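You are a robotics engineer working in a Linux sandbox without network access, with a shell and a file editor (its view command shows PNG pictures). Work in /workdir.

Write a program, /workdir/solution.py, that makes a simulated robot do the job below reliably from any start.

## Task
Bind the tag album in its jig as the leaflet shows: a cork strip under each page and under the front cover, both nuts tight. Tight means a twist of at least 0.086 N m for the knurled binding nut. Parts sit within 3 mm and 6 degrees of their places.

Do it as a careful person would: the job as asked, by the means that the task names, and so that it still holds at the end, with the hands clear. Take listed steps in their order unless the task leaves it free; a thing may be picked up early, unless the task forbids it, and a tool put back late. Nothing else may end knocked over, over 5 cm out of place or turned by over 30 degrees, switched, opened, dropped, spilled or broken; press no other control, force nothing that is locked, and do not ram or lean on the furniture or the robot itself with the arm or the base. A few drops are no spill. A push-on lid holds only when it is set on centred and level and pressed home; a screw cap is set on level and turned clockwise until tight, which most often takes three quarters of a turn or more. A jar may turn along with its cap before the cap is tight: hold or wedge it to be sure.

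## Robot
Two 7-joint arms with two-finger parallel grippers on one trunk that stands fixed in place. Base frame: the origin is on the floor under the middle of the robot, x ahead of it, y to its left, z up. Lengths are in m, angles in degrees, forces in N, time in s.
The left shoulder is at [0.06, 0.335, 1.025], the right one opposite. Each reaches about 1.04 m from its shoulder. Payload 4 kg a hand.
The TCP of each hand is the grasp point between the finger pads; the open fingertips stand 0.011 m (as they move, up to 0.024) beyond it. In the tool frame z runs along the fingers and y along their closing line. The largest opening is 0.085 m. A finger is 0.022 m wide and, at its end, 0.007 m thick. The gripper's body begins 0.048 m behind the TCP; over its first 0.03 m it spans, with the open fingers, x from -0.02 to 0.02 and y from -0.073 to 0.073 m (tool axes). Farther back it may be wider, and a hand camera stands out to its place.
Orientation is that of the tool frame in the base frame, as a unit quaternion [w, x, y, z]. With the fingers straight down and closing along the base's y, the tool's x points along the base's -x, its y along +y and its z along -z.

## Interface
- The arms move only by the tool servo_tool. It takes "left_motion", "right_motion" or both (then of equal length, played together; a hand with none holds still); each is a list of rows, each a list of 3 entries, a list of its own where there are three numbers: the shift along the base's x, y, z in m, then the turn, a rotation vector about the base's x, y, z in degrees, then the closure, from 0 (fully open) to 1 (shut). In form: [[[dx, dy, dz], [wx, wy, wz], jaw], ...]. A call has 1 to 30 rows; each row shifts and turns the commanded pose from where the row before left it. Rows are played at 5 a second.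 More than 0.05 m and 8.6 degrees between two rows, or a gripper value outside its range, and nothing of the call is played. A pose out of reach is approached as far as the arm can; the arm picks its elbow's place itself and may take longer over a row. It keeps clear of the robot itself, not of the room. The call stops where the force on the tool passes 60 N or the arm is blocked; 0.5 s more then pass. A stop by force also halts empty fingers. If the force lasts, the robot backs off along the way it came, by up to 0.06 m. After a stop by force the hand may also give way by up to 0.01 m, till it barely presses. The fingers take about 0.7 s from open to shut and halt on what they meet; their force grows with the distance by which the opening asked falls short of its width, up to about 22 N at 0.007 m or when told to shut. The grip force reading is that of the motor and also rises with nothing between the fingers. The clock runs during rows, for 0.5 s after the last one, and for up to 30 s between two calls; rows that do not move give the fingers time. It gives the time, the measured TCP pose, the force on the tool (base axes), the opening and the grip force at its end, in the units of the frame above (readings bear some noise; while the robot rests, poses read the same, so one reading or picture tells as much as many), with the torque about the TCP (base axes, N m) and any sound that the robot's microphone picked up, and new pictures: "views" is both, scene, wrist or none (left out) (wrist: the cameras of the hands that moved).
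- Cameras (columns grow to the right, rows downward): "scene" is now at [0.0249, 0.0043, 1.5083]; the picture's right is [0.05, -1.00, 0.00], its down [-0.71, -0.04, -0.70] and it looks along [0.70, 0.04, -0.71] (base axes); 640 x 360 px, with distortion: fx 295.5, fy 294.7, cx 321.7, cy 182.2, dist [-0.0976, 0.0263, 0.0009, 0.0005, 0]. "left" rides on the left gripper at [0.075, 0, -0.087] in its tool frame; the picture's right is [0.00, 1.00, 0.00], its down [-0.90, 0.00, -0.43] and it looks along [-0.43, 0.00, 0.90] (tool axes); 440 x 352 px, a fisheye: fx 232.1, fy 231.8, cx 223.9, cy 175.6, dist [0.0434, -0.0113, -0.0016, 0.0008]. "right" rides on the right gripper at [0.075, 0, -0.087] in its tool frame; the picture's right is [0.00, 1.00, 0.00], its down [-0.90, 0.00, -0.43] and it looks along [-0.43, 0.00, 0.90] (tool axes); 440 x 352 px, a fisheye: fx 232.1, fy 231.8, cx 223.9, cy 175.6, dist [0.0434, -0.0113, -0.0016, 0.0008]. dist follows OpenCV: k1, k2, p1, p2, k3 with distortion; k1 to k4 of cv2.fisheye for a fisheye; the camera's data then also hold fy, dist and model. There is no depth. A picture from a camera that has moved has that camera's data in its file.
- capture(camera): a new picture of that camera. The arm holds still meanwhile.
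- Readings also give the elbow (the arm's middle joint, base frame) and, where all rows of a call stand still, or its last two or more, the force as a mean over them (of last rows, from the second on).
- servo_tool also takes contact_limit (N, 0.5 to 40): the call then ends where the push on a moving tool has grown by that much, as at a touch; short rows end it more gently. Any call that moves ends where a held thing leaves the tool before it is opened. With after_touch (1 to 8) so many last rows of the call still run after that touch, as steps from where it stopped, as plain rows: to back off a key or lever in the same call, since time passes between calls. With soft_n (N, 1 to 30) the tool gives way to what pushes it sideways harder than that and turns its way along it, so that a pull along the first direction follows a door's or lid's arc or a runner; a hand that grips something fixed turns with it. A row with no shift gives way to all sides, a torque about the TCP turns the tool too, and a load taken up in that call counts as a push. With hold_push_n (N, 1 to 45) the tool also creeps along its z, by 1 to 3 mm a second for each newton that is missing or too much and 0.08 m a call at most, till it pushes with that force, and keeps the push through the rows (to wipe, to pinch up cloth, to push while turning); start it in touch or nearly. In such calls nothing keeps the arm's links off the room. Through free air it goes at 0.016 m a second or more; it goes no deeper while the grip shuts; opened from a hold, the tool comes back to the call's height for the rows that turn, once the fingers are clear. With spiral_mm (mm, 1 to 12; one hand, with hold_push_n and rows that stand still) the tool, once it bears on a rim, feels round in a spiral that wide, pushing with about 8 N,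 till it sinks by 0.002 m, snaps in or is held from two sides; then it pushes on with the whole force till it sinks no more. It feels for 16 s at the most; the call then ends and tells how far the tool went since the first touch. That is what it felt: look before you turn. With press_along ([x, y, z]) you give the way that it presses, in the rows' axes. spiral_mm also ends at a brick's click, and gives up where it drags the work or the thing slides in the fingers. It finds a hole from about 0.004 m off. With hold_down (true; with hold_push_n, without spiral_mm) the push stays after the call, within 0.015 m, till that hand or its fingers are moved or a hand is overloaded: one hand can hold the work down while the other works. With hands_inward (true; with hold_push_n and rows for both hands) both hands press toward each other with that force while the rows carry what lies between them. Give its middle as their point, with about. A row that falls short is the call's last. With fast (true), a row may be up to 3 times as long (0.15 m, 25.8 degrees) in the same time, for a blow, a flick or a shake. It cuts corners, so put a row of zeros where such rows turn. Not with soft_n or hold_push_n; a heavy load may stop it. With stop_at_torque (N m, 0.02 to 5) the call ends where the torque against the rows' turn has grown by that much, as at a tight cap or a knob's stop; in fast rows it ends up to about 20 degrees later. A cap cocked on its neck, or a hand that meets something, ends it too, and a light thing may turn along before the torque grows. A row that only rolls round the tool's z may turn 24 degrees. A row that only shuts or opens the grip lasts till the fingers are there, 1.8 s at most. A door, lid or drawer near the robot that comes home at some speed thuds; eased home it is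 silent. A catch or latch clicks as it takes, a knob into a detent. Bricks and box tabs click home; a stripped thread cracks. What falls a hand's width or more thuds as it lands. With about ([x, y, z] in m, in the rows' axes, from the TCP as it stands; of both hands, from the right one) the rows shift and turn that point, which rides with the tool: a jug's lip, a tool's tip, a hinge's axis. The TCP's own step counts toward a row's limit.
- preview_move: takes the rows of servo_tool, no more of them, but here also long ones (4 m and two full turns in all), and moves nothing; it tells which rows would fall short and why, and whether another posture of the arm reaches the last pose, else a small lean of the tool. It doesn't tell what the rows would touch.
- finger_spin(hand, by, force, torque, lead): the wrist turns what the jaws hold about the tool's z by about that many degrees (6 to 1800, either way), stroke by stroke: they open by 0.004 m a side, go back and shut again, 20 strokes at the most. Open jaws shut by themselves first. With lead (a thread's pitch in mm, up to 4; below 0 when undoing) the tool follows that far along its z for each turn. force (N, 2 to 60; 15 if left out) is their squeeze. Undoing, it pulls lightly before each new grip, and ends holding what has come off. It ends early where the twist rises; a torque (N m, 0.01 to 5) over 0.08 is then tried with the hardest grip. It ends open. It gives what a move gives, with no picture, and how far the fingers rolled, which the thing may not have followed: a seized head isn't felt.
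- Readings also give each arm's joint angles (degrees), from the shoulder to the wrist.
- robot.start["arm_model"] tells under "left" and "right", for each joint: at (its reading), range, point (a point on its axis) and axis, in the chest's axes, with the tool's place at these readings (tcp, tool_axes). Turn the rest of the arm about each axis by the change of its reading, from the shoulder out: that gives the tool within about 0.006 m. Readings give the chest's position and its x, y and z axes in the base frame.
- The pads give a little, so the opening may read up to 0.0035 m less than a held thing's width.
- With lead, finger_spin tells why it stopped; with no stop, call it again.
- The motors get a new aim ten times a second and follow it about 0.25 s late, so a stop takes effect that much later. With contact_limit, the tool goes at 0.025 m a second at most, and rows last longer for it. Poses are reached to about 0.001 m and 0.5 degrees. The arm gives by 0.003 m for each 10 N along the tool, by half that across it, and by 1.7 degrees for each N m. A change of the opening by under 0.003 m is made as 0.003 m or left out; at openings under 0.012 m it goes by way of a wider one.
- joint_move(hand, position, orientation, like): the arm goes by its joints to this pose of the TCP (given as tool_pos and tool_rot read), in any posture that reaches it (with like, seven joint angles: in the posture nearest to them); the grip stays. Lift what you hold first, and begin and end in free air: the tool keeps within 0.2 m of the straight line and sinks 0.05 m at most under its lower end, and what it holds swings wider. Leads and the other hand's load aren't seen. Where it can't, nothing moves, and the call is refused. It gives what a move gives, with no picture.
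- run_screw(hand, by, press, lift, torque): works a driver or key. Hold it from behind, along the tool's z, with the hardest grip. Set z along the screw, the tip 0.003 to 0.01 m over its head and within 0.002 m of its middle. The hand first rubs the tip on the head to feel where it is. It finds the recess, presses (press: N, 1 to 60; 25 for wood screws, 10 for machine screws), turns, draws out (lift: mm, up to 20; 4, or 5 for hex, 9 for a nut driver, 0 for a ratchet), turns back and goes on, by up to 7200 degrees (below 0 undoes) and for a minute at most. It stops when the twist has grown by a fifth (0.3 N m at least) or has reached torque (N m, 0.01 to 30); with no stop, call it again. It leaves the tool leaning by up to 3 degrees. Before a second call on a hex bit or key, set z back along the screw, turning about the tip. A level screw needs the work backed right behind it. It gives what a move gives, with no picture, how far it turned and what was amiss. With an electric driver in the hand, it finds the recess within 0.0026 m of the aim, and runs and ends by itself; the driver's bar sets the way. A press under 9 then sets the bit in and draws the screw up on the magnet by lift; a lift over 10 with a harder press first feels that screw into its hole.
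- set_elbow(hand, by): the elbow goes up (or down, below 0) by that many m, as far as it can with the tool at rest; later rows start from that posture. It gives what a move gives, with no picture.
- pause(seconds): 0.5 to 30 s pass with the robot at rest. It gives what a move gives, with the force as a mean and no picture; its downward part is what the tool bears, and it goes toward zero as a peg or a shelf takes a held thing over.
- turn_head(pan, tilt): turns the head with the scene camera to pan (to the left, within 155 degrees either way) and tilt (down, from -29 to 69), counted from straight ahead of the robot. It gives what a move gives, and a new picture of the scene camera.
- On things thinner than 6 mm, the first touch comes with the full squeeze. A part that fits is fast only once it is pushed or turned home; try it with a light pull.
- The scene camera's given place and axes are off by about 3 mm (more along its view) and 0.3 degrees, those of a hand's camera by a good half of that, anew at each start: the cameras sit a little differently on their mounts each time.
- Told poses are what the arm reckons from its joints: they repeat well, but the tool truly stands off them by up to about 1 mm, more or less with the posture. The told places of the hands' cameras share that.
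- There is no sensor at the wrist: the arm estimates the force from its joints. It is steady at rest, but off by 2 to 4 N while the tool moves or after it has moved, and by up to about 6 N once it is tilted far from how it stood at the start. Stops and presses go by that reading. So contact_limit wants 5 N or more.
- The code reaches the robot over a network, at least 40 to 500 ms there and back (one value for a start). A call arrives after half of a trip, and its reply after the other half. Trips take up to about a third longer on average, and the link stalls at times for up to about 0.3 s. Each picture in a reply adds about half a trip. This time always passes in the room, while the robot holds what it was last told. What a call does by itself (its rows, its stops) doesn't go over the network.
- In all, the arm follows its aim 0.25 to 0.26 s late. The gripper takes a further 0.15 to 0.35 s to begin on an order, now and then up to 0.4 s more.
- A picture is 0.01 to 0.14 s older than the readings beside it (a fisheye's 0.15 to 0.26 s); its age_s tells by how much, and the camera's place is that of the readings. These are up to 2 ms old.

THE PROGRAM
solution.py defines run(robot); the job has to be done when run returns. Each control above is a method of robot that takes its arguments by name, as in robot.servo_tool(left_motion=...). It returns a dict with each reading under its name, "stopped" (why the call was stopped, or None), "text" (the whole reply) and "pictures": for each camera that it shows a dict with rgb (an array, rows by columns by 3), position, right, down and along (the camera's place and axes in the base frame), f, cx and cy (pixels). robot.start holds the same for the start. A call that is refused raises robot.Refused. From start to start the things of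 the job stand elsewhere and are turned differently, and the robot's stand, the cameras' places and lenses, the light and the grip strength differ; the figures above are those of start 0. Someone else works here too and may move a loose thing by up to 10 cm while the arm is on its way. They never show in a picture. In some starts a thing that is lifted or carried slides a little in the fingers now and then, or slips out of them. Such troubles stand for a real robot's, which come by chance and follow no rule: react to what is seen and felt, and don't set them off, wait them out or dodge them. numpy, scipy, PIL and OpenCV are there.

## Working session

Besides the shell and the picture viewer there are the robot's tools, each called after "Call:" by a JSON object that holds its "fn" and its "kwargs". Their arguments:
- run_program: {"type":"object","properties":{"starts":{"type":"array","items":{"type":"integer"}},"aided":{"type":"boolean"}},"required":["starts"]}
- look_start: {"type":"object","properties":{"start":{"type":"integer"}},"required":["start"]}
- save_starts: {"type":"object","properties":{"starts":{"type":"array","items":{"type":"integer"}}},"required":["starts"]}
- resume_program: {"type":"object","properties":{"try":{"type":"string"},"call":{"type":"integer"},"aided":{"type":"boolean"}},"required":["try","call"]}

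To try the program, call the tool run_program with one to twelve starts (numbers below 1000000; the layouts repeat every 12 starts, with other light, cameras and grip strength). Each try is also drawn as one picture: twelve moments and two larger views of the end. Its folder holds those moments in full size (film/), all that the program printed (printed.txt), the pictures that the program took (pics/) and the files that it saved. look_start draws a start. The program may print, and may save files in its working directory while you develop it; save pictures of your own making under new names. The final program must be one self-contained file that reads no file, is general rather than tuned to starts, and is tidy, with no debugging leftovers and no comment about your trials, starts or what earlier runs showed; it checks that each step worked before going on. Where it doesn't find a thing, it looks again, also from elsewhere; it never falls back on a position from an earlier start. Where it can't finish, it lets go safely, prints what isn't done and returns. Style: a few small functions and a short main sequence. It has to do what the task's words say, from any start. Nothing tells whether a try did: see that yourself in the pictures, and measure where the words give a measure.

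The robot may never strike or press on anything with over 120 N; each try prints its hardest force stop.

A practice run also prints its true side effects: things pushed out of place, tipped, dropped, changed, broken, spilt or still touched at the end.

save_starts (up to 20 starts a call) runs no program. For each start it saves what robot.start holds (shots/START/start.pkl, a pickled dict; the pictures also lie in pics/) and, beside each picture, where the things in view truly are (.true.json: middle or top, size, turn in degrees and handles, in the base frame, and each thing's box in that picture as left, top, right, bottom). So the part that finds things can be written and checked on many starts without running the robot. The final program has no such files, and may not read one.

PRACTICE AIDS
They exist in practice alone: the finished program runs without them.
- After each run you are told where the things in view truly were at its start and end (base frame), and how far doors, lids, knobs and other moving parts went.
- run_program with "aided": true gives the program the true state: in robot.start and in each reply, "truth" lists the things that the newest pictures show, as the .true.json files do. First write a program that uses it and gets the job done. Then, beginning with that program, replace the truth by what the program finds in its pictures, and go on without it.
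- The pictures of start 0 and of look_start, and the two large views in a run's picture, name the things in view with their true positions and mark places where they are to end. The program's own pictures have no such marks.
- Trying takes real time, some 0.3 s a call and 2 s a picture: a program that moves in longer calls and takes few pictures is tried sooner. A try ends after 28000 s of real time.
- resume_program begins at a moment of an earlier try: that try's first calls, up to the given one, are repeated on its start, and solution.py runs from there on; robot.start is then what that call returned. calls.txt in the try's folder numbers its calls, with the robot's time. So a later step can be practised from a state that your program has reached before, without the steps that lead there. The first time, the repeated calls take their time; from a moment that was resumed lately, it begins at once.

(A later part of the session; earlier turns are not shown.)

```bash
cd /workdir && sed -n 335,385p runs/036_start44/calls.txt | tr '\n' ';'; echo; ls runs/036_start44/pics | grep png | tr '\n' ' '; echo; grep -n "pause\|capture" runs/036_start53/calls.txt | sed -n 100,140p | tr '\n' ';'; echo; ls runs/036_start53/pics | grep png | tr '\n' ' '; cat runs/036_start44/pics/373_left.json; ls runs/036_start44/film; cat dev/wrap.py
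```

```text
335 526.3 s servo_tool;336 529.8 s servo_tool;337 530.9 s servo_tool;338 531.8 s servo_tool;339 533.1 s servo_tool;340 534.2 s pause;341 534.4 s capture;342 535.4 s servo_tool;343 540.6 s servo_tool;344 541.8 s pause;345 541.9 s capture;346 543.7 s servo_tool;347 545.5 s servo_tool;348 546.7 s servo_tool;349 548.2 s servo_tool;350 550.9 s servo_tool;351 552.0 s pause;352 552.2 s capture;353 553.7 s servo_tool;354 556.2 s servo_tool;355 557.8 s servo_tool;356 559.2 s servo_tool;357 560.6 s servo_tool;358 562.2 s servo_tool;359 563.1 s servo_tool;360 565.7 s servo_tool;361 566.6 s servo_tool;362 567.7 s pause;363 568.0 s capture;364 569.6 s servo_tool;365 572.0 s servo_tool;366 623.0 s finger_spin;367 624.1 s servo_tool;368 625.0 s servo_tool;369 626.5 s servo_tool;370 627.6 s pause;371 627.7 s capture;372 629.8 s servo_tool;373 630.9 s pause;374 631.0 s capture;375 632.6 s servo_tool;376 634.6 s servo_tool;377 635.7 s pause;378 635.9 s capture;379 637.8 s servo_tool;380 638.9 s pause;381 639.1 s capture;382 643.1 s servo_tool;383 646.0 s servo_tool;384 647.1 s pause;385 647.3 s capture;
000_left.png 000_right.png 000_scene.png 008_left.png 012_left.png 016_left.png 020_right.png 024_right.png 038_right.png 042_right.png 058_left.png 062_left.png 068_right.png 089_left.png 110_right.png 123_right.png 129_left.png 133_left.png 138_right.png 142_right.png 146_right.png 150_right.png 163_right.png 167_right.png 170_right.png 181_right.png 187_left.png 191_left.png 204_left.png 208_left.png 211_left.png 216_left.png 227_left.png 232_right.png 236_right.png 248_right.png 252_right.png 256_right.png 266_right.png 272_left.png 276_left.png 288_left.png 292_left.png 295_left.png 306_left.png 311_right.png 315_right.png 327_right.png 331_right.png 334_right.png 345_right.png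 350_left.png 354_left.png 366_left.png 370_left.png 373_left.png 383_left.png 387_left.png 394_left.png 406_left.png 415_left.png 418_left.png 422_right.png 425_right.png 429_left.png 433_left.png 437_left.png 441_right.png 444_right.png 448_left.png 452_left.png 455_left.png 459_right.png 462_right.png 467_left.png 471_left.png 474_left.png 478_right.png 481_right.png 485_left.png 490_left.png 493_left.png 497_right.png 500_right.png 504_left.png 508_left.png 511_left.png 515_right.png 519_right.png 523_left.png 527_left.png 530_left.png 534_right.png 537_right.png 541_left.png 546_left.png 549_left.png 553_right.png 556_right.png 560_left.png 564_left.png 567_left.png 571_right.png 574_right.png 579_left.png 584_right.png 589_left.png 592_left.png 596_right.png 599_right.png 602_right.png 607_left.png 611_left.png 615_right.png 618_right.png 621_right.png 626_left.png 629_left.png 633_right.png 636_right.png 639_right.png 645_left.png 648_left.png 652_right.png 655_right.png 658_right.png 663_left.png 666_left.png 670_right.png 673_right.png 677_right.png 682_left.png 685_left.png 689_right.png 692_right.png 695_right.png 700_left.png 703_left.png 707_right.png 710_right.png 714_right.png 719_left.png 722_left.png 726_right.png 729_right.png 732_right.png 737_left.png 740_left.png 744_right.png 747_right.png 751_right.png 
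292:292 449.9 s capture;295:295 457.2 s pause;296:296 457.3 s capture;305:305 470.5 s pause;306:306 470.6 s capture;310:310 478.4 s pause;311:311 478.6 s capture;314:314 484.7 s pause;315:315 484.8 s capture;325:325 501.7 s pause;326:326 501.8 s capture;329:329 505.6 s pause;330:330 505.7 s capture;332:332 508.7 s pause;333:333 508.8 s capture;345:345 532.6 s pause;346:346 532.7 s capture;349:349 540.0 s pause;350:350 540.1 s capture;356:356 549.4 s pause;357:357 549.5 s capture;360:360 553.4 s pause;361:361 553.6 s capture;371:371 567.6 s pause;372:372 567.7 s capture;391:391 611.1 s pause;392:392 611.2 s capture;394:394 614.1 s pause;395:395 614.2 s capture;398:398 618.9 s pause;399:399 619.0 s capture;401:401 621.9 s pause;402:402 622.0 s capture;405:405 629.4 s pause;406:406 629.5 s capture;409:409 634.7 s pause;410:410 634.8 s capture;412:412 637.8 s pause;413:413 637.8 s capture;416:416 642.2 s pause;417:417 642.3 s capture;
000_left.png 000_right.png 000_scene.png 008_left.png 012_left.png 015_left.png 020_right.png 024_right.png 038_right.png 042_right.png 058_left.png 062_left.png 068_right.png 088_right.png 101_right.png 108_left.png 111_left.png 117_right.png 121_right.png 125_right.png 130_right.png 142_right.png 146_right.png 150_right.png 154_right.png 166_right.png 171_left.png 176_left.png 188_left.png 192_left.png 196_left.png 200_left.png 211_left.png 216_right.png 221_right.png 233_right.png 237_right.png 240_right.png 244_right.png 249_right.png 259_right.png 265_left.png 269_left.png 281_left.png 285_left.png 288_left.png 299_left.png 304_right.png 308_right.png 320_right.png 324_right.png 327_right.png 332_right.png 336_right.png 346_right.png 352_left.png 356_left.png 368_left.png 372_left.png 375_left.png 389_left.png 393_left.png 400_left.png 404_left.png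 416_left.png 437_left.png 440_left.png 444_right.png 448_right.png 452_left.png 456_left.png 459_left.png 463_right.png 466_right.png 470_left.png 475_left.png 478_left.png 482_right.png 485_right.png 489_left.png 493_left.png 496_left.png 500_right.png 504_right.png 508_left.png 512_left.png 515_left.png 519_right.png 522_right.png 526_left.png 531_left.png 534_left.png 538_right.png 541_right.png 545_left.png 549_left.png 552_left.png 556_right.png 559_right.png 564_left.png 568_left.png 571_left.png 575_right.png 578_right.png 582_left.png 586_left.png 589_left.png 594_right.png 597_right.png 601_left.png 606_right.png 611_left.png 614_left.png 618_right.png 622_right.png 625_right.png 630_left.png 633_left.png 637_right.png 640_right.png 643_right.png 648_left.png 651_left.png 656_right.png 659_right.png 662_right.png 667_left.png 670_left.png 674_right.png 677_right.png 680_right.png 685_left.png 689_left.png 693_right.png 696_right.png 699_right.png 704_left.png 707_left.png 711_right.png 714_right.png 717_right.png 722_left.png 726_left.png 730_right.png 733_right.png 736_right.png 741_left.png 744_left.png 748_right.png 751_right.png 754_right.png 759_left.png 762_left.png 767_right.png 770_right.png 773_right.png {"position": [0.664, 0.0596, 0.9486], "right": [0.9999, -0.0149, 0.0061], "down": [-0.0161, -0.9012, 0.4331], "along": [-0.001, -0.4332, -0.9013], "f": 232.1, "cx": 223.9, "cy": 175.6, "fy": 231.8, "dist": [0.0434, -0.0113, -0.0016, 0.0008], "model": "fisheye", "age_s": 0.185}00_0s.png
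01_46s.png
02_87s.png
03_138s.png
04_196s.png
05_279s.png
06_344s.png
07_478s.png
08_690s.png
09_851s.png
10_999s.png
11_1114s.png


# ================= development wrapper (not part of the final program)
import pickle, traceback, sys, os
_out = None
def T_(*a):
    print(*a, file=_out, flush=True)
def F_(f, ref=None):
    if f is None: return 'None'
    if ref is not None:
        d = np.linalg.inv(ref) @ f
        return '[%.2f %.2f %.2f | %.2f %.2f %.2f]' % (*(d[:3, 3] / MM), *rotation_vector(d))
    return '[%.1f %.1f %.1f y%.2f t%.2f]' % (*(f[:3, 3] / MM), heading(f), tilt(f))
def _pack(r):
    r = dict(r)
    if r.get('pictures'):
        r['pictures'] = {c: {**p, 'rgb': cv2.imencode('.png', p['rgb'])[1].tobytes()} for c, p in r['pictures'].items()}
    return r
def _unpack(r):
    r = dict(r)
    if r.get('pictures'):
        r['pictures'] = {c: {**p, 'rgb': cv2.imdecode(np.frombuffer(p['rgb'], np.uint8), 1)} for c, p in r['pictures'].items()}
    return r
class Rec_:
    def __init__(s, robot, past=None):
        s.robot, s.past = robot, list(past or [])
        s.Refused = robot.Refused if robot else KeyError
        s.log = [s.past.pop(0)] if past else [('start', {}, _pack(robot.start))]
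        s.start = _unpack(s.log[0][2]); s.clock = 0; s.truth = None
    def __getattr__(s, name):
        def f(**kw):
            if s.past:
                e = s.past.pop(0); assert e[0] == name, (len(s.log), e[0], name); r = _unpack(e[2])
            elif s.robot is None:
                raise SystemExit('replay ended')
            else:
                r = getattr(s.robot, name)(**kw); e = (name, kw, _pack(r))
            s.log.append(e); s.clock = r.get('clock', s.clock)
            if name == 'capture': s.truth = r.get('truth')
            extra = [l for l in r.get('text', '').split('\n') if any(w in l for w in ('sound', 'heard', 'reach', 'rolled', 'stopped')) and 'changed by as much as was asked' not in l]
            if extra: T_('   #%d %s:' % (len(s.log) - 1, name), ' / '.join(l[:110] for l in extra))
            return r
        return f
_rec = None
def _hook(owner, name, show):
    old = owner[name] if isinstance(owner, dict) else getattr(owner, name)
    def new(*a, **k):
        r = old(*a, **k)
        T_('#%d %.0fs %s' % (len(_rec.log) - 1, _rec.clock, name), show(r, *a, **k))
        return r
    if isinstance(owner, dict): owner[name] = new
    else: setattr(owner, name, new)
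def _true(shape, f):
    key = {'back cover': 'back', 'green page': 'green', 'pink page': 'pink', 'front cover': 'front', 'cork strip': 'cork', 'nut': 'nut'}[shape.name]
    ts = [t for t in (_rec.truth or []) if key in t['name'] and 'yaw' in t]
    if not ts or f is None: return ''
    t = min(ts, key=lambda t: np.linalg.norm(np.array(t['centre']) - f[:3, 3] - [0, 0, .8]))
    return 'true %d %d %d y%d t%d' % (*np.round(np.array([*t['centre'][:2], t['foot_top_z'][0] - .8]) / MM), t['yaw'], t['tilt'])
_G = globals(); _share = [0]; _fit = fit
def fit(*a, **k):
    r = _fit(*a, **k); _share[0] = max(_share[0], r[1]); return r
_bf = best_fit
def best_fit(*a, **k):
    _share[0] = 0; return _bf(*a, **k)
exec(open('/workdir/dev/hooks.py').read())
_run = run
def run(robot, past=None):
    global _rec, _out
    _out = open('trace.txt', 'w') if robot else sys.stdout
    if robot and RESUME: past = pickle.load(open('/workdir/' + RESUME[0] + '/log.pkl', 'rb'))[:RESUME[1] + 1]
    _rec = Rec_(robot, past)
    try:
        _run(_rec)
    except Stop_:
        print('stopped for development')
    except Exception:
        traceback.print_exc(file=_out); print('EXCEPTION', traceback.format_exc()[-300:])
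    finally:
        if robot: pickle.dump(_rec.log, open('log.pkl', 'wb'))
class Stop_(BaseException): pass
if STOP_AT:
    def _stop(*a, **k): raise Stop_()
    _G[STOP_AT] = _stop
```

```bash
cd /workdir && python3 - <<'E'
import cv2, numpy as np
a=[cv2.imread('runs/036_start44/pics/%d_left.png'%i) for i in (387,394,406,415)]
b=[cv2.imread('runs/036_start53/pics/%d_left.png'%i) for i in (400,404,416,437)]
cv2.imwrite('/tmp/a.png', np.vstack([np.hstack(a),np.hstack(b)]))
E
sed -n 352,400p runs/036_start53/calls.txt | tr '\n' ';'; for r in 43 45 46 47 48 49 50 51 52 54; do echo; echo -n "$r: "; grep -B3 finger_spin runs/036_start$r/calls.txt | awk '{print $1,$2,substr($4,1,6)}' | tr '\n' ';'; done
```

```text
352 543.6 s servo_tool;353 544.8 s servo_tool;354 546.3 s servo_tool;355 548.3 s servo_tool;356 549.4 s pause;357 549.5 s capture;358 551.4 s servo_tool;359 552.3 s servo_tool;360 553.4 s pause;361 553.6 s capture;362 555.1 s servo_tool;363 557.5 s servo_tool;364 559.1 s servo_tool;365 560.5 s servo_tool;366 561.7 s servo_tool;367 562.5 s servo_tool;368 563.5 s servo_tool;369 565.7 s servo_tool;370 566.5 s servo_tool;371 567.6 s pause;372 567.7 s capture;373 569.1 s servo_tool;374 571.0 s servo_tool;375 576.4 s servo_tool;376 577.9 s servo_tool;377 583.3 s servo_tool;378 584.6 s servo_tool;379 590.0 s servo_tool;380 591.5 s servo_tool;381 596.9 s servo_tool;382 598.3 s servo_tool;383 599.2 s servo_tool;384 601.6 s servo_tool;385 602.3 s servo_tool;386 603.3 s servo_tool;387 606.2 s servo_tool;388 607.0 s servo_tool;389 607.8 s servo_tool;390 610.0 s servo_tool;391 611.1 s pause;392 611.2 s capture;393 613.0 s servo_tool;394 614.1 s pause;395 614.2 s capture;396 615.8 s servo_tool;397 617.8 s servo_tool;398 618.9 s pause;399 619.0 s capture;400 620.8 s servo_tool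;
43: 534 814.8 captur;535 816.1 servo_;536 818.3 servo_;537 878.9 finger;538 879.7 servo_;539 948.0 finger;540 948.8 servo_;541 1003.8 finger;542 1015.0 finger;--  ;582 1070.8 captur;583 1072.1 servo_;584 1074.4 servo_;585 1134.7 finger;586 1135.4 servo_;587 1195.0 finger;588 1195.7 servo_;589 1249.2 finger;590 1261.1 finger;--  ;604 1281.5 servo_;605 1283.3 servo_;606 1285.1 servo_;607 1296.4 finger;608 1307.8 finger;
45: 383 628.4 captur;384 630.0 servo_;385 632.6 servo_;386 692.0 finger;387 692.9 servo_;388 762.1 finger;389 763.0 servo_;390 817.7 finger;391 829.4 finger;--  ;422 876.6 captur;423 878.2 servo_;424 880.6 servo_;425 940.1 finger;426 941.0 servo_;427 1001.0 finger;428 1001.9 servo_;429 1055.6 finger;430 1067.3 finger;--  ;444 1090.0 servo_;445 1091.7 servo_;446 1093.6 servo_;447 1105.5 finger;448 1117.2 finger;
46: 371 613.4 captur;372 615.1 servo_;373 617.6 servo_;374 677.4 finger;375 678.3 servo_;376 747.7 finger;377 748.6 servo_;378 803.5 finger;379 815.0 finger;--  ;410 863.4 captur;411 864.9 servo_;412 867.0 servo_;413 926.4 finger;414 927.3 servo_;415 987.1 finger;416 988.0 servo_;417 1041.6 finger;418 1053.0 finger;--  ;432 1075.8 servo_;433 1077.6 servo_;434 1079.0 servo_;435 1091.8 finger;436 1103.2 finger;
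47: 375 582.1 captur;376 583.5 servo_;377 585.8 servo_;378 645.6 finger;379 646.4 servo_;380 714.8 finger;381 715.6 servo_;382 769.9 finger;383 781.8 finger;--  ;414 825.8 captur;415 827.1 servo_;416 829.7 servo_;417 889.5 finger;418 890.3 servo_;419 950.1 finger;420 951.0 servo_;421 1005.4 finger;422 1017.4 finger;--  ;436 1039.3 servo_;437 1041.1 servo_;438 1042.9 servo_;439 1054.6 finger;440 1066.2 finger;
48: 353 648.6 captur;354 650.5 servo_;355 653.3 servo_;356 713.9 finger;357 715.0 servo_;358 784.0 finger;359 785.1 servo_;360 839.7 finger;361 851.3 finger;--  ;394 909.6 servo_;395 915.4 servo_;396 917.3 servo_;397 977.4 finger;398 978.5 servo_;399 1039.0 finger;400 1040.3 servo_;401 1094.5 finger;402 1106.4 finger;--  ;416 1131.4 servo_;417 1133.3 servo_;418 1135.9 servo_;419 1147.6 finger;420 1159.7 finger;
49: 383 634.0 captur;384 635.5 servo_;385 638.3 servo_;386 697.4 finger;387 698.4 servo_;388 766.9 finger;389 767.8 servo_;390 822.9 finger;391 834.7 finger;--  ;422 883.6 captur;423 885.2 servo_;424 887.7 servo_;425 947.8 finger;426 948.7 servo_;427 1008.7 finger;428 1009.6 servo_;429 1063.2 finger;430 1074.7 finger;--  ;444 1097.7 servo_;445 1099.4 servo_;446 1100.7 servo_;447 1112.5 finger;448 1124.2 finger;
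50: 406 643.4 captur;407 644.8 servo_;408 647.0 servo_;409 706.6 finger;410 707.5 servo_;411 776.9 finger;412 777.8 servo_;413 832.1 finger;414 843.8 finger;--  ;445 892.6 captur;446 894.2 servo_;447 896.8 servo_;448 957.0 finger;449 957.9 servo_;450 1018.4 finger;451 1019.3 servo_;452 1073.1 finger;453 1084.8 finger;--  ;467 1108.0 servo_;468 1109.9 servo_;469 1111.7 servo_;470 1123.6 finger;471 1135.6 finger;
51: 511 914.5 captur;512 916.3 servo_;513 919.1 servo_;514 979.4 finger;515 980.5 servo_;516 1049.9 finger;517 1051.0 servo_;518 1105.3 finger;519 1116.9 finger;--  ;559 1187.7 captur;560 1189.5 servo_;561 1192.1 servo_;562 1252.1 finger;563 1253.1 servo_;564 1313.2 finger;565 1314.3 servo_;566 1368.4 finger;567 1380.5 finger;--  ;581 1405.6 servo_;582 1407.4 servo_;583 1409.6 servo_;584 1421.3 finger;585 1433.5 finger;
52: 375 584.8 captur;376 586.4 servo_;377 588.9 servo_;378 648.5 finger;379 649.3 servo_;380 718.0 finger;381 718.9 servo_;382 773.5 finger;383 784.9 finger;--  ;414 831.9 captur;415 833.4 servo_;416 835.8 servo_;417 895.8 finger;418 896.7 servo_;419 956.5 finger;420 957.5 servo_;421 1011.7 finger;422 1024.2 finger;--  ;436 1045.6 servo_;437 1047.2 servo_;438 1049.3 servo_;439 1060.9 finger;440 1072.3 finger;
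54: 372 601.2 captur;373 602.7 servo_;374 605.2 servo_;375 665.2 finger;376 666.3 servo_;377 734.8 finger;378 735.7 servo_;379 790.0 finger;380 801.7 finger;--  ;411 849.4 captur;412 850.9 servo_;413 853.4 servo_;414 913.6 finger;415 914.5 servo_;416 974.2 finger;417 975.0 servo_;418 1029.8 finger;419 1041.5 finger;--  ;433 1063.1 servo_;434 1065.0 servo_;435 1067.0 servo_;436 1078.3 finger;437 1090.0 finger;
```

View /tmp/a.png

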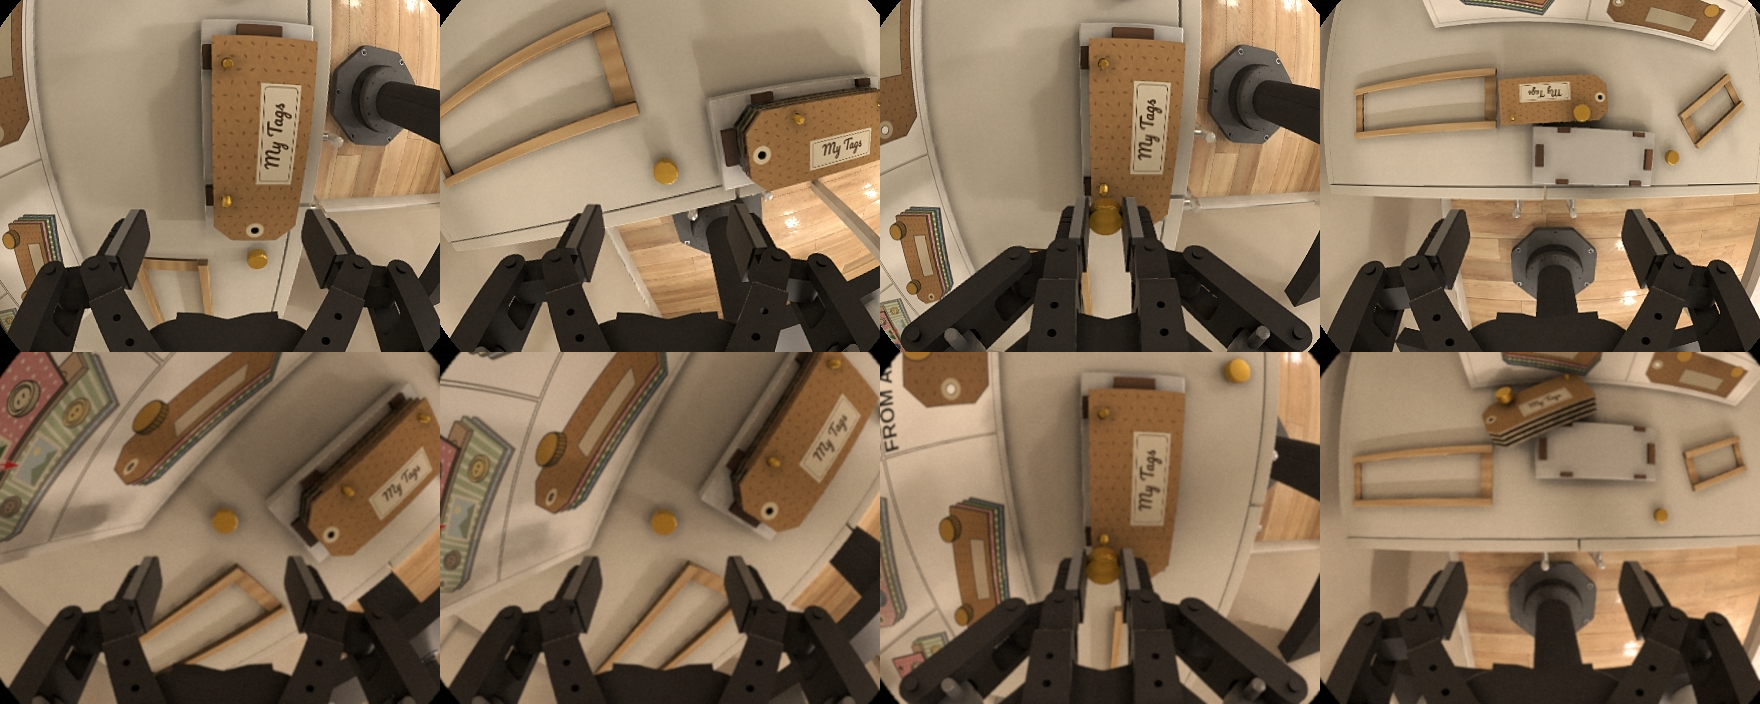

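```bash
cd /workdir && cat > solution.py <<'E'
import numpy as np, pickle
def show(robot, tag, r):
    c = robot.capture(camera='left')
    print(tag, 'clock', r['clock'], 'stopped', r['stopped'], 'pos', r['left_tool_pos'], 'rot', r['left_tool_rot'], 'F', r['left_ft_force'], 'M', r['left_moment'], 'gap', r['left_finger_gap'], 'grip', r['left_grip_force'])
    for t in c.get('truth') or []:
        if any(k in t['name'] for k in ('nut', 'front', 'back', 'jig')): print('    ', t['name'], t.get('centre'), t.get('yaw'), t.get('tilt'), t.get('foot_top_z'))
def run(robot):
    r = robot.start; show(robot, 'start', r)
    jaw = 1 - 0.012 / 0.085
    r = robot.servo_tool(left_motion=[[[0, 0, -0.0014], [0, 0, 0], jaw]] * 8, contact_limit=5); show(robot, 'feel', r); print(r['text'][:600])
    for i in range(4):
        r = robot.finger_spin(hand='left', by=100, force=15, torque=0.16, lead=0.8); show(robot, 'spin', r); print(r['text'][:400])
E
```

```text
(no output)
```

Call:
{"fn": "resume_program", "kwargs": {"try": "036_start44", "call": 364, "aided": true}}

```text
start 44: the program ran to its end; ended at 644 s after 11 calls; force stops 0; side effects: album jig was pushed out of place; picture: runs/037_start44/film.png
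truly, at the start (base frame, m): cork strip middle [0.715, -0.172, 0.812], turned 38.0 degrees; green page middle [0.741, 0.318, 0.814], turned -180.0 degrees; cork strip middle [0.742, -0.207, 0.812], turned 38.0 degrees; pink page middle [0.742, 0.148, 0.814], turned -180.0 degrees; cork strip middle [0.77, -0.243, 0.812], turned 38.0 degrees; brown front cover middle [0.742, 0.233, 0.811], turned -180.0 degrees; knurled binding nut middle [0.664, -0.001, 0.806], turned 61.0 degrees; knurled binding nut middle [0.667, -0.053, 0.806], turned -16.0 degrees; strip rest middle [0.742, -0.207, 0.805], turned -52.0 degrees; sheet of pink paper middle [0.52, -0.63, 0.76], its own corners [[0.416, -0.555, 0.76], [0.424, -0.715, 0.76], [0.624, -0.705, 0.76], [0.616, -0.545, 0.76]], 100% lying open
truly, at the end (base frame, m): cork strip middle [0.684, -0.026, 0.823], turned 89.0 degrees; green page middle [0.664, -0.016, 0.829], turned -91.0 degrees; cork strip middle [0.684, -0.027, 0.831], turned 89.0 degrees; pink page middle [0.664, -0.016, 0.837], turned -91.0 degrees; cork strip middle [0.684, -0.026, 0.839], turned 89.0 degrees; brown front cover middle [0.665, -0.016, 0.843], turned -91.0 degrees; knurled binding nut middle [0.685, 0.013, 0.855], turned -55.0 degrees; knurled binding nut middle [0.667, -0.129, 0.806], turned -17.0 degrees; blue back cover middle [0.664, -0.016, 0.835], turned -91.0 degrees; binding jig middle [0.664, -0.016, 0.811], turned -91.0 degrees; album leaflet middle [0.929, -0.008, 0.94], turned -92.0 degrees; page rest middle [0.742, 0.233, 0.805], turned -90.0 degrees; strip rest middle [0.742, -0.207, 0.805], turned -52.0 degrees; sheet of pink paper middle [0.52, -0.63, 0.76], its own corners [[0.416, -0.555, 0.76], [0.424, -0.715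, 0.76], [0.624, -0.705, 0.76], [0.616, -0.545, 0.76]], 100% lying open; middle left small parts cabinet drawer middle [0.875, -0.605, 0.897], slid to 0.0 (shut 0.0, open 0.125); top left small parts cabinet drawer middle [0.875, -0.605, 0.994], slid to 0.0 (shut 0.0, open 0.125)
truly, parts that move: middle left small parts cabinet drawer slides from 0 (shut) to 125 (open) mm: 0 at the start, 0 to 0 on the way, 0 at the end; top left small parts cabinet drawer slides from 0 (shut) to 125 (open) mm: 0 at the start, 0 to 0 on the way, 0 at the end; right low cupboard door turns from 0 (shut) to 108 (open) degrees: 0 at the start, 0 to 0 on the way, 0 at the end; left low cupboard door turns from 0 (shut) to 108 (open) degrees: 0 at the start, 0 to 0 on the way, 0 at the end; bottom left small parts cabinet drawer slides from 0 (shut) to 125 (open) mm: 0 at the start, 0 to 0 on the way, 0 at the end
t cover [0.664, -0.016, 0.843] -91.0 0 [0.841, 0.845]
     knurled binding nut [0.685, 0.014, 0.855] 145.0 0 [0.849, 0.862]
     knurled binding nut [0.667, -0.129, 0.806] -17.0 0 [0.8, 0.813]
     blue back cover [0.664, -0.016, 0.835] -91.0 0 [0.817, 0.852]
     binding jig [0.664, -0.016, 0.811] -91.0 0 [0.8, 0.822]
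clock: 600.8
left_tool_pos: [0.6843, 0.0135, 0.8759]
left_tool_rot: [0.0, -0.081, 0.997, 0.0]
left_ft_force: [0.6, 0.7, 1.4]
left_mean force: [0.87, 0.63, 0.85]
left_moment: [-0.09, 0.38, 0.09]
left_finger_gap: 0.0297
left_grip_force: 0.0
left_joint angles: [35.5, 68.5, 47.3, 26.3, -43.2, 92.8, 154.2]
left_elbow: [0.384, 0.1069, 1.1741]
right_tool_pos: [0.5599, -0.3, 0.9304]
right_tool_rot: [0.0, 
spin clock 622.2 stopped None pos [0.6851, 0.0132, 0.8759] rot [0.002, -0.252, 0.968, -0.003] F [0.1, 1.0, 0.5] M [0.12, 0.43, 0.15] gap 0.0297 grip 0.1
     brown front cover [0.664, -0.017, 0.843] -91.0 0 [0.841, 0.845]
     knurled binding nut [0.685, 0.013, 0.855] 45.0 0 [0.848, 0.861]
     knurled binding nut [0.667, -0.129, 0.806] -17.0 0 [0.8, 0.813]
     blue back cover [0.664, -0.016, 0.835] -91.0 0 [0.817, 0.852]
     binding jig [0.664, -0.016, 0.811] -91.0 0 [0.8, 0.822]
clock: 622.2
left_tool_pos: [0.6851, 0.0132, 0.8759]
left_tool_rot: [0.002, -0.252, 0.968, -0.003]
left_ft_force: [0.1, 1.0, 0.5]
left_mean force: [0.12, 0.84, 0.69]
left_moment: [0.12, 0.43, 0.15]
left_finger_gap: 0.0297
left_grip_force: 0.1
left_joint angles: [32.9, 66.7, 31.1, 26.8, -28.5, 89.6, 131.4]
left_elbow: [0.389, 0.1251, 1.1881]
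right_tool_pos: [0.5599, -0.3, 0.9304]
right_tool_rot: [0
spin clock 643.5 stopped None pos [0.6846, 0.0135, 0.8758] rot [0.0, -0.418, 0.908, -0.008] F [0.8, 1.0, 1.1] M [0.15, 0.38, -0.03] gap 0.0297 grip 0.0
     brown front cover [0.665, -0.016, 0.843] -91.0 0 [0.841, 0.845]
     knurled binding nut [0.685, 0.013, 0.855] -55.0 0 [0.848, 0.861]
     knurled binding nut [0.667, -0.129, 0.806] -17.0 0 [0.8, 0.813]
     blue back cover [0.664, -0.016, 0.835] -91.0 0 [0.817, 0.852]
     binding jig [0.664, -0.016, 0.811] -91.0 0 [0.8, 0.822]
clock: 643.5
left_tool_pos: [0.6846, 0.0135, 0.8758]
left_tool_rot: [0.0, -0.418, 0.908, -0.008]
left_ft_force: [0.8, 1.0, 1.1]
left_mean force: [0.67, 1.1, 1.17]
left_moment: [0.15, 0.38, -0.03]
left_finger_gap: 0.0297
left_grip_force: 0.0
left_joint angles: [31.8, 65.7, 25.4, 28.1, -23.6, 88.0, 110.4]
left_elbow: [0.3901, 0.1318, 1.1959]
right_tool_pos: [0.56, -0.3, 0.9304]
right_tool_rot: [0.0,
```

```bash
cd /workdir; grep -A5 "^start\|^feel\|^spin" runs/037_start44/printed.txt | grep -v "^left_\|^right_\|^clock\|^--" | cut -c1-220; cat > solution.py <<'E'
import numpy as np, pickle
def show(robot, tag, r):
    c = robot.capture(camera='left')
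    print(tag, 'clock', r['clock'], 'stopped', r['stopped'], 'pos', r['left_tool_pos'], 'rot', r['left_tool_rot'], 'F', r['left_ft_force'], 'M', r['left_moment'], 'gap', r['left_finger_gap'], 'grip', r['left_grip_force'])
    for t in c.get('truth') or []:
        if any(k in t['name'] for k in ('nut', 'front', 'back', 'jig')): print('    ', t['name'], t.get('centre'), t.get('yaw'), t.get('tilt'), t.get('foot_top_z'))
def run(robot):
    r = robot.start
    print({k: v for k, v in r.items() if k.startswith('left') or k in ('stopped', 'clock')})
    r = robot.finger_spin(hand='left', by=800, force=15, torque=0.16, lead=0.8); show(robot, 'spin', r); print(r['text'][-500:])
E
```

```text
start clock 569.6 stopped None pos [0.6843, 0.0125, 0.883] rot [0.001, -0.703, 0.711, 0.001] F [1.2, 0.8, 0.0] M [0.18, 0.4, 0.15] gap 0.0191 grip 34.9
     brown front cover [0.664, -0.016, 0.843] -91.0 0 [0.841, 0.845]
     knurled binding nut [0.684, 0.014, 0.863] -15.0 0 [0.856, 0.869]
     knurled binding nut [0.667, -0.129, 0.806] -17.0 0 [0.8, 0.813]
     blue back cover [0.663, -0.016, 0.835] -91.0 0 [0.817, 0.852]
     binding jig [0.664, -0.016, 0.811] -91.0 0 [0.8, 0.822]
feel clock 572.5 stopped stopped in row 8 (left hand): the force on the tool changed by as much as was asked; the commanded pose now lies on the row's line, as far along as the tool got pos [0.6839, 0.0119, 0.8762] rot [
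     brown front cover [0.664, -0.016, 0.843] -91.0 0 [0.841, 0.845]
     knurled binding nut [0.684, 0.013, 0.856] -15.0 0 [0.849, 0.862]
     knurled binding nut [0.667, -0.129, 0.806] -17.0 0 [0.8, 0.813]
     blue back cover [0.664, -0.016, 0.835] -91.0 0 [0.817, 0.852]
     binding jig [0.664, -0.016, 0.811] -91.0 0 [0.8, 0.822]
spin clock 586.7 stopped None pos [0.684, 0.0122, 0.8766] rot [0.0, -0.42, 0.908, 0.002] F [0.7, 0.6, 0.6] M [-0.07, 0.32, 0.09] gap 0.0297 grip 0.1
     brown front cover [0.664, -0.016, 0.843] -91.0 0 [0.841, 0.845]
     knurled binding nut [0.685, 0.013, 0.855] -115.0 0 [0.849, 0.862]
     knurled binding nut [0.667, -0.129, 0.806] -17.0 0 [0.8, 0.813]
     blue back cover [0.664, -0.016, 0.835] -91.0 0 [0.817, 0.852]
     binding jig [0.664, -0.016, 0.811] -91.0 0 [0.8, 0.822]
spin clock 600.8 stopped None pos [0.6843, 0.0135, 0.8759] rot [0.0, -0.081, 0.997, 0.0] F [0.6, 0.7, 1.4] M [-0.09, 0.38, 0.09] gap 0.0297 grip 0.0
     brown front cover [0.664, -0.016, 0.843] -91.0 0 [0.841, 0.845]
     knurled binding nut [0.685, 0.014, 0.855] 145.0 0 [0.849, 0.862]
     knurled binding nut [0.667, -0.129, 0.806] -17.0 0 [0.8, 0.813]
     blue back cover [0.664, -0.016, 0.835] -91.0 0 [0.817, 0.852]
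     binding jig [0.664, -0.016, 0.811] -91.0 0 [0.8, 0.822]
spin clock 622.2 stopped None pos [0.6851, 0.0132, 0.8759] rot [0.002, -0.252, 0.968, -0.003] F [0.1, 1.0, 0.5] M [0.12, 0.43, 0.15] gap 0.0297 grip 0.1
     brown front cover [0.664, -0.017, 0.843] -91.0 0 [0.841, 0.845]
     knurled binding nut [0.685, 0.013, 0.855] 45.0 0 [0.848, 0.861]
     knurled binding nut [0.667, -0.129, 0.806] -17.0 0 [0.8, 0.813]
     blue back cover [0.664, -0.016, 0.835] -91.0 0 [0.817, 0.852]
     binding jig [0.664, -0.016, 0.811] -91.0 0 [0.8, 0.822]
spin clock 643.5 stopped None pos [0.6846, 0.0135, 0.8758] rot [0.0, -0.418, 0.908, -0.008] F [0.8, 1.0, 1.1] M [0.15, 0.38, -0.03] gap 0.0297 grip 0.0
     brown front cover [0.665, -0.016, 0.843] -91.0 0 [0.841, 0.845]
     knurled binding nut [0.685, 0.013, 0.855] -55.0 0 [0.848, 0.861]
     knurled binding nut [0.667, -0.129, 0.806] -17.0 0 [0.8, 0.813]
     blue back cover [0.664, -0.016, 0.835] -91.0 0 [0.817, 0.852]
     binding jig [0.664, -0.016, 0.811] -91.0 0 [0.8, 0.822]
```

Call:
{"fn": "resume_program", "kwargs": {"try": "036_start44", "call": 365, "aided": true}}

```text
start 44: the program ran to its end; ended at 623 s after 2 calls; force stops 0; side effects: album jig was pushed out of place; album back was pushed out of place; picture: runs/038_start44/film.png
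truly, at the start (base frame, m): cork strip middle [0.715, -0.172, 0.812], turned 38.0 degrees; green page middle [0.741, 0.318, 0.814], turned -180.0 degrees; cork strip middle [0.742, -0.207, 0.812], turned 38.0 degrees; pink page middle [0.742, 0.148, 0.814], turned -180.0 degrees; cork strip middle [0.77, -0.243, 0.812], turned 38.0 degrees; brown front cover middle [0.742, 0.233, 0.811], turned -180.0 degrees; knurled binding nut middle [0.664, -0.001, 0.806], turned 61.0 degrees; knurled binding nut middle [0.667, -0.053, 0.806], turned -16.0 degrees; strip rest middle [0.742, -0.207, 0.805], turned -52.0 degrees; sheet of pink paper middle [0.52, -0.63, 0.76], its own corners [[0.416, -0.555, 0.76], [0.424, -0.715, 0.76], [0.624, -0.705, 0.76], [0.616, -0.545, 0.76]], 100% lying open
truly, at the end (base frame, m): cork strip middle [0.717, 0.049, 0.805], turned -87.0 degrees; green page middle [0.738, 0.039, 0.812], turned 93.0 degrees; cork strip middle [0.717, 0.048, 0.813], turned -87.0 degrees; pink page middle [0.737, 0.039, 0.82], turned 93.0 degrees; cork strip middle [0.717, 0.048, 0.821], turned -86.0 degrees; brown front cover middle [0.737, 0.039, 0.825], turned 93.0 degrees; knurled binding nut middle [0.719, 0.008, 0.838], turned -3.0 degrees; knurled binding nut middle [0.667, -0.129, 0.806], turned -17.0 degrees; binding jig middle [0.666, -0.014, 0.811], turned -92.0 degrees; blue back cover middle [0.737, 0.039, 0.817], turned 93.0 degrees; album leaflet middle [0.929, -0.008, 0.94], turned -92.0 degrees; strip rest middle [0.742, -0.207, 0.805], turned -52.0 degrees; page rest middle [0.742, 0.233, 0.805], turned -90.0 degrees; sheet of pink paper middle [0.52, -0.63, 0.76], its own corners [[0.416, -0.555, 0.76], [0.424, -0.715, 0.76], [0.624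, -0.705, 0.76], [0.616, -0.545, 0.76]], 100% lying open; middle left small parts cabinet drawer middle [0.875, -0.605, 0.897], slid to 0.0 (shut 0.0, open 0.125); top left small parts cabinet drawer middle [0.875, -0.605, 0.994], slid to 0.0 (shut 0.0, open 0.125)
truly, parts that move: middle left small parts cabinet drawer slides from 0 (shut) to 125 (open) mm: 0 at the start, 0 to 0 on the way, 0 at the end; top left small parts cabinet drawer slides from 0 (shut) to 125 (open) mm: 0 at the start, 0 to 0 on the way, 0 at the end
{'stopped': "stopped in row 8 (left hand): the force on the tool changed by as much as was asked; the commanded pose now lies on the row's line, as far along as the tool got", 'clock': 572.0, 'left_tool_pos': [0.684, 0.0125, 0.8761], 'left_tool_rot': [0.001, -0.703, 0.711, 0.001], 'left_ft_force': [1.0, 0.2, 2.0], 'left_moment': [0.07, 0.22, 0.21], 'left_finger_gap': 0.0191, 'left_grip_force': 34.9, 'left_joint angles': [39.3, 75.0, 86.3, 26.3, -79.8, 101.8, 78.1], 'left_elbow': [0.3832, 0.08, 1.1281], "left joints allow a turn about the tool's z of": [90.0, -250.0]}
spin clock 623.0 stopped the grip shut on nothing pos [0.6839, 0.0122, 0.8772] rot [-0.001, 0.987, 0.163, 0.002] F [0.6, -0.2, 1.3] M [0.17, 0.26, 0.03] gap 0.0 grip 25.2
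     brown front cover [0.737, 0.039, 0.825] 93.0 0 [0.824, 0.827]
     knurled binding nut [0.719, 0.008, 0.838] -3.0 0 [0.831, 0.844]
     knurled binding nut [0.667, -0.129, 0.806] -17.0 0 [0.8, 0.813]
     binding jig [0.666, -0.014, 0.811] -92.0 0 [0.8, 0.822]
     blue back cover [0.737, 0.039, 0.817] 93.0 0 [0.8, 0.835]
right_tool_rot: [0.0, 0.985, -0.172, -0.002]
right_ft_force: [1.1, 0.9, -0.2]
right_mean force: [1.17, 0.93, -0.2]
right_moment: [-0.21, 0.18, -0.13]
right_finger_gap: 0.0848
right_grip_force: 0.1
right_joint angles: [17.0, 32.6, 22.2, 85.8, -13.1, 64.4, -12.0]
right_elbow: [0.2799, -0.2689, 1.3781]
chest position: [0.0001, 0.0002, 1.0249]
chest axes: [[1.0, 0.0, 0.0], [0.0, 1.0, 0.0], [0.0, 0.0, 1.0]]
head pan, tilt: [1.1, 43.7]
fingers rolled: 430.0
strokes: 3
stopped: the grip shut on nothing
```

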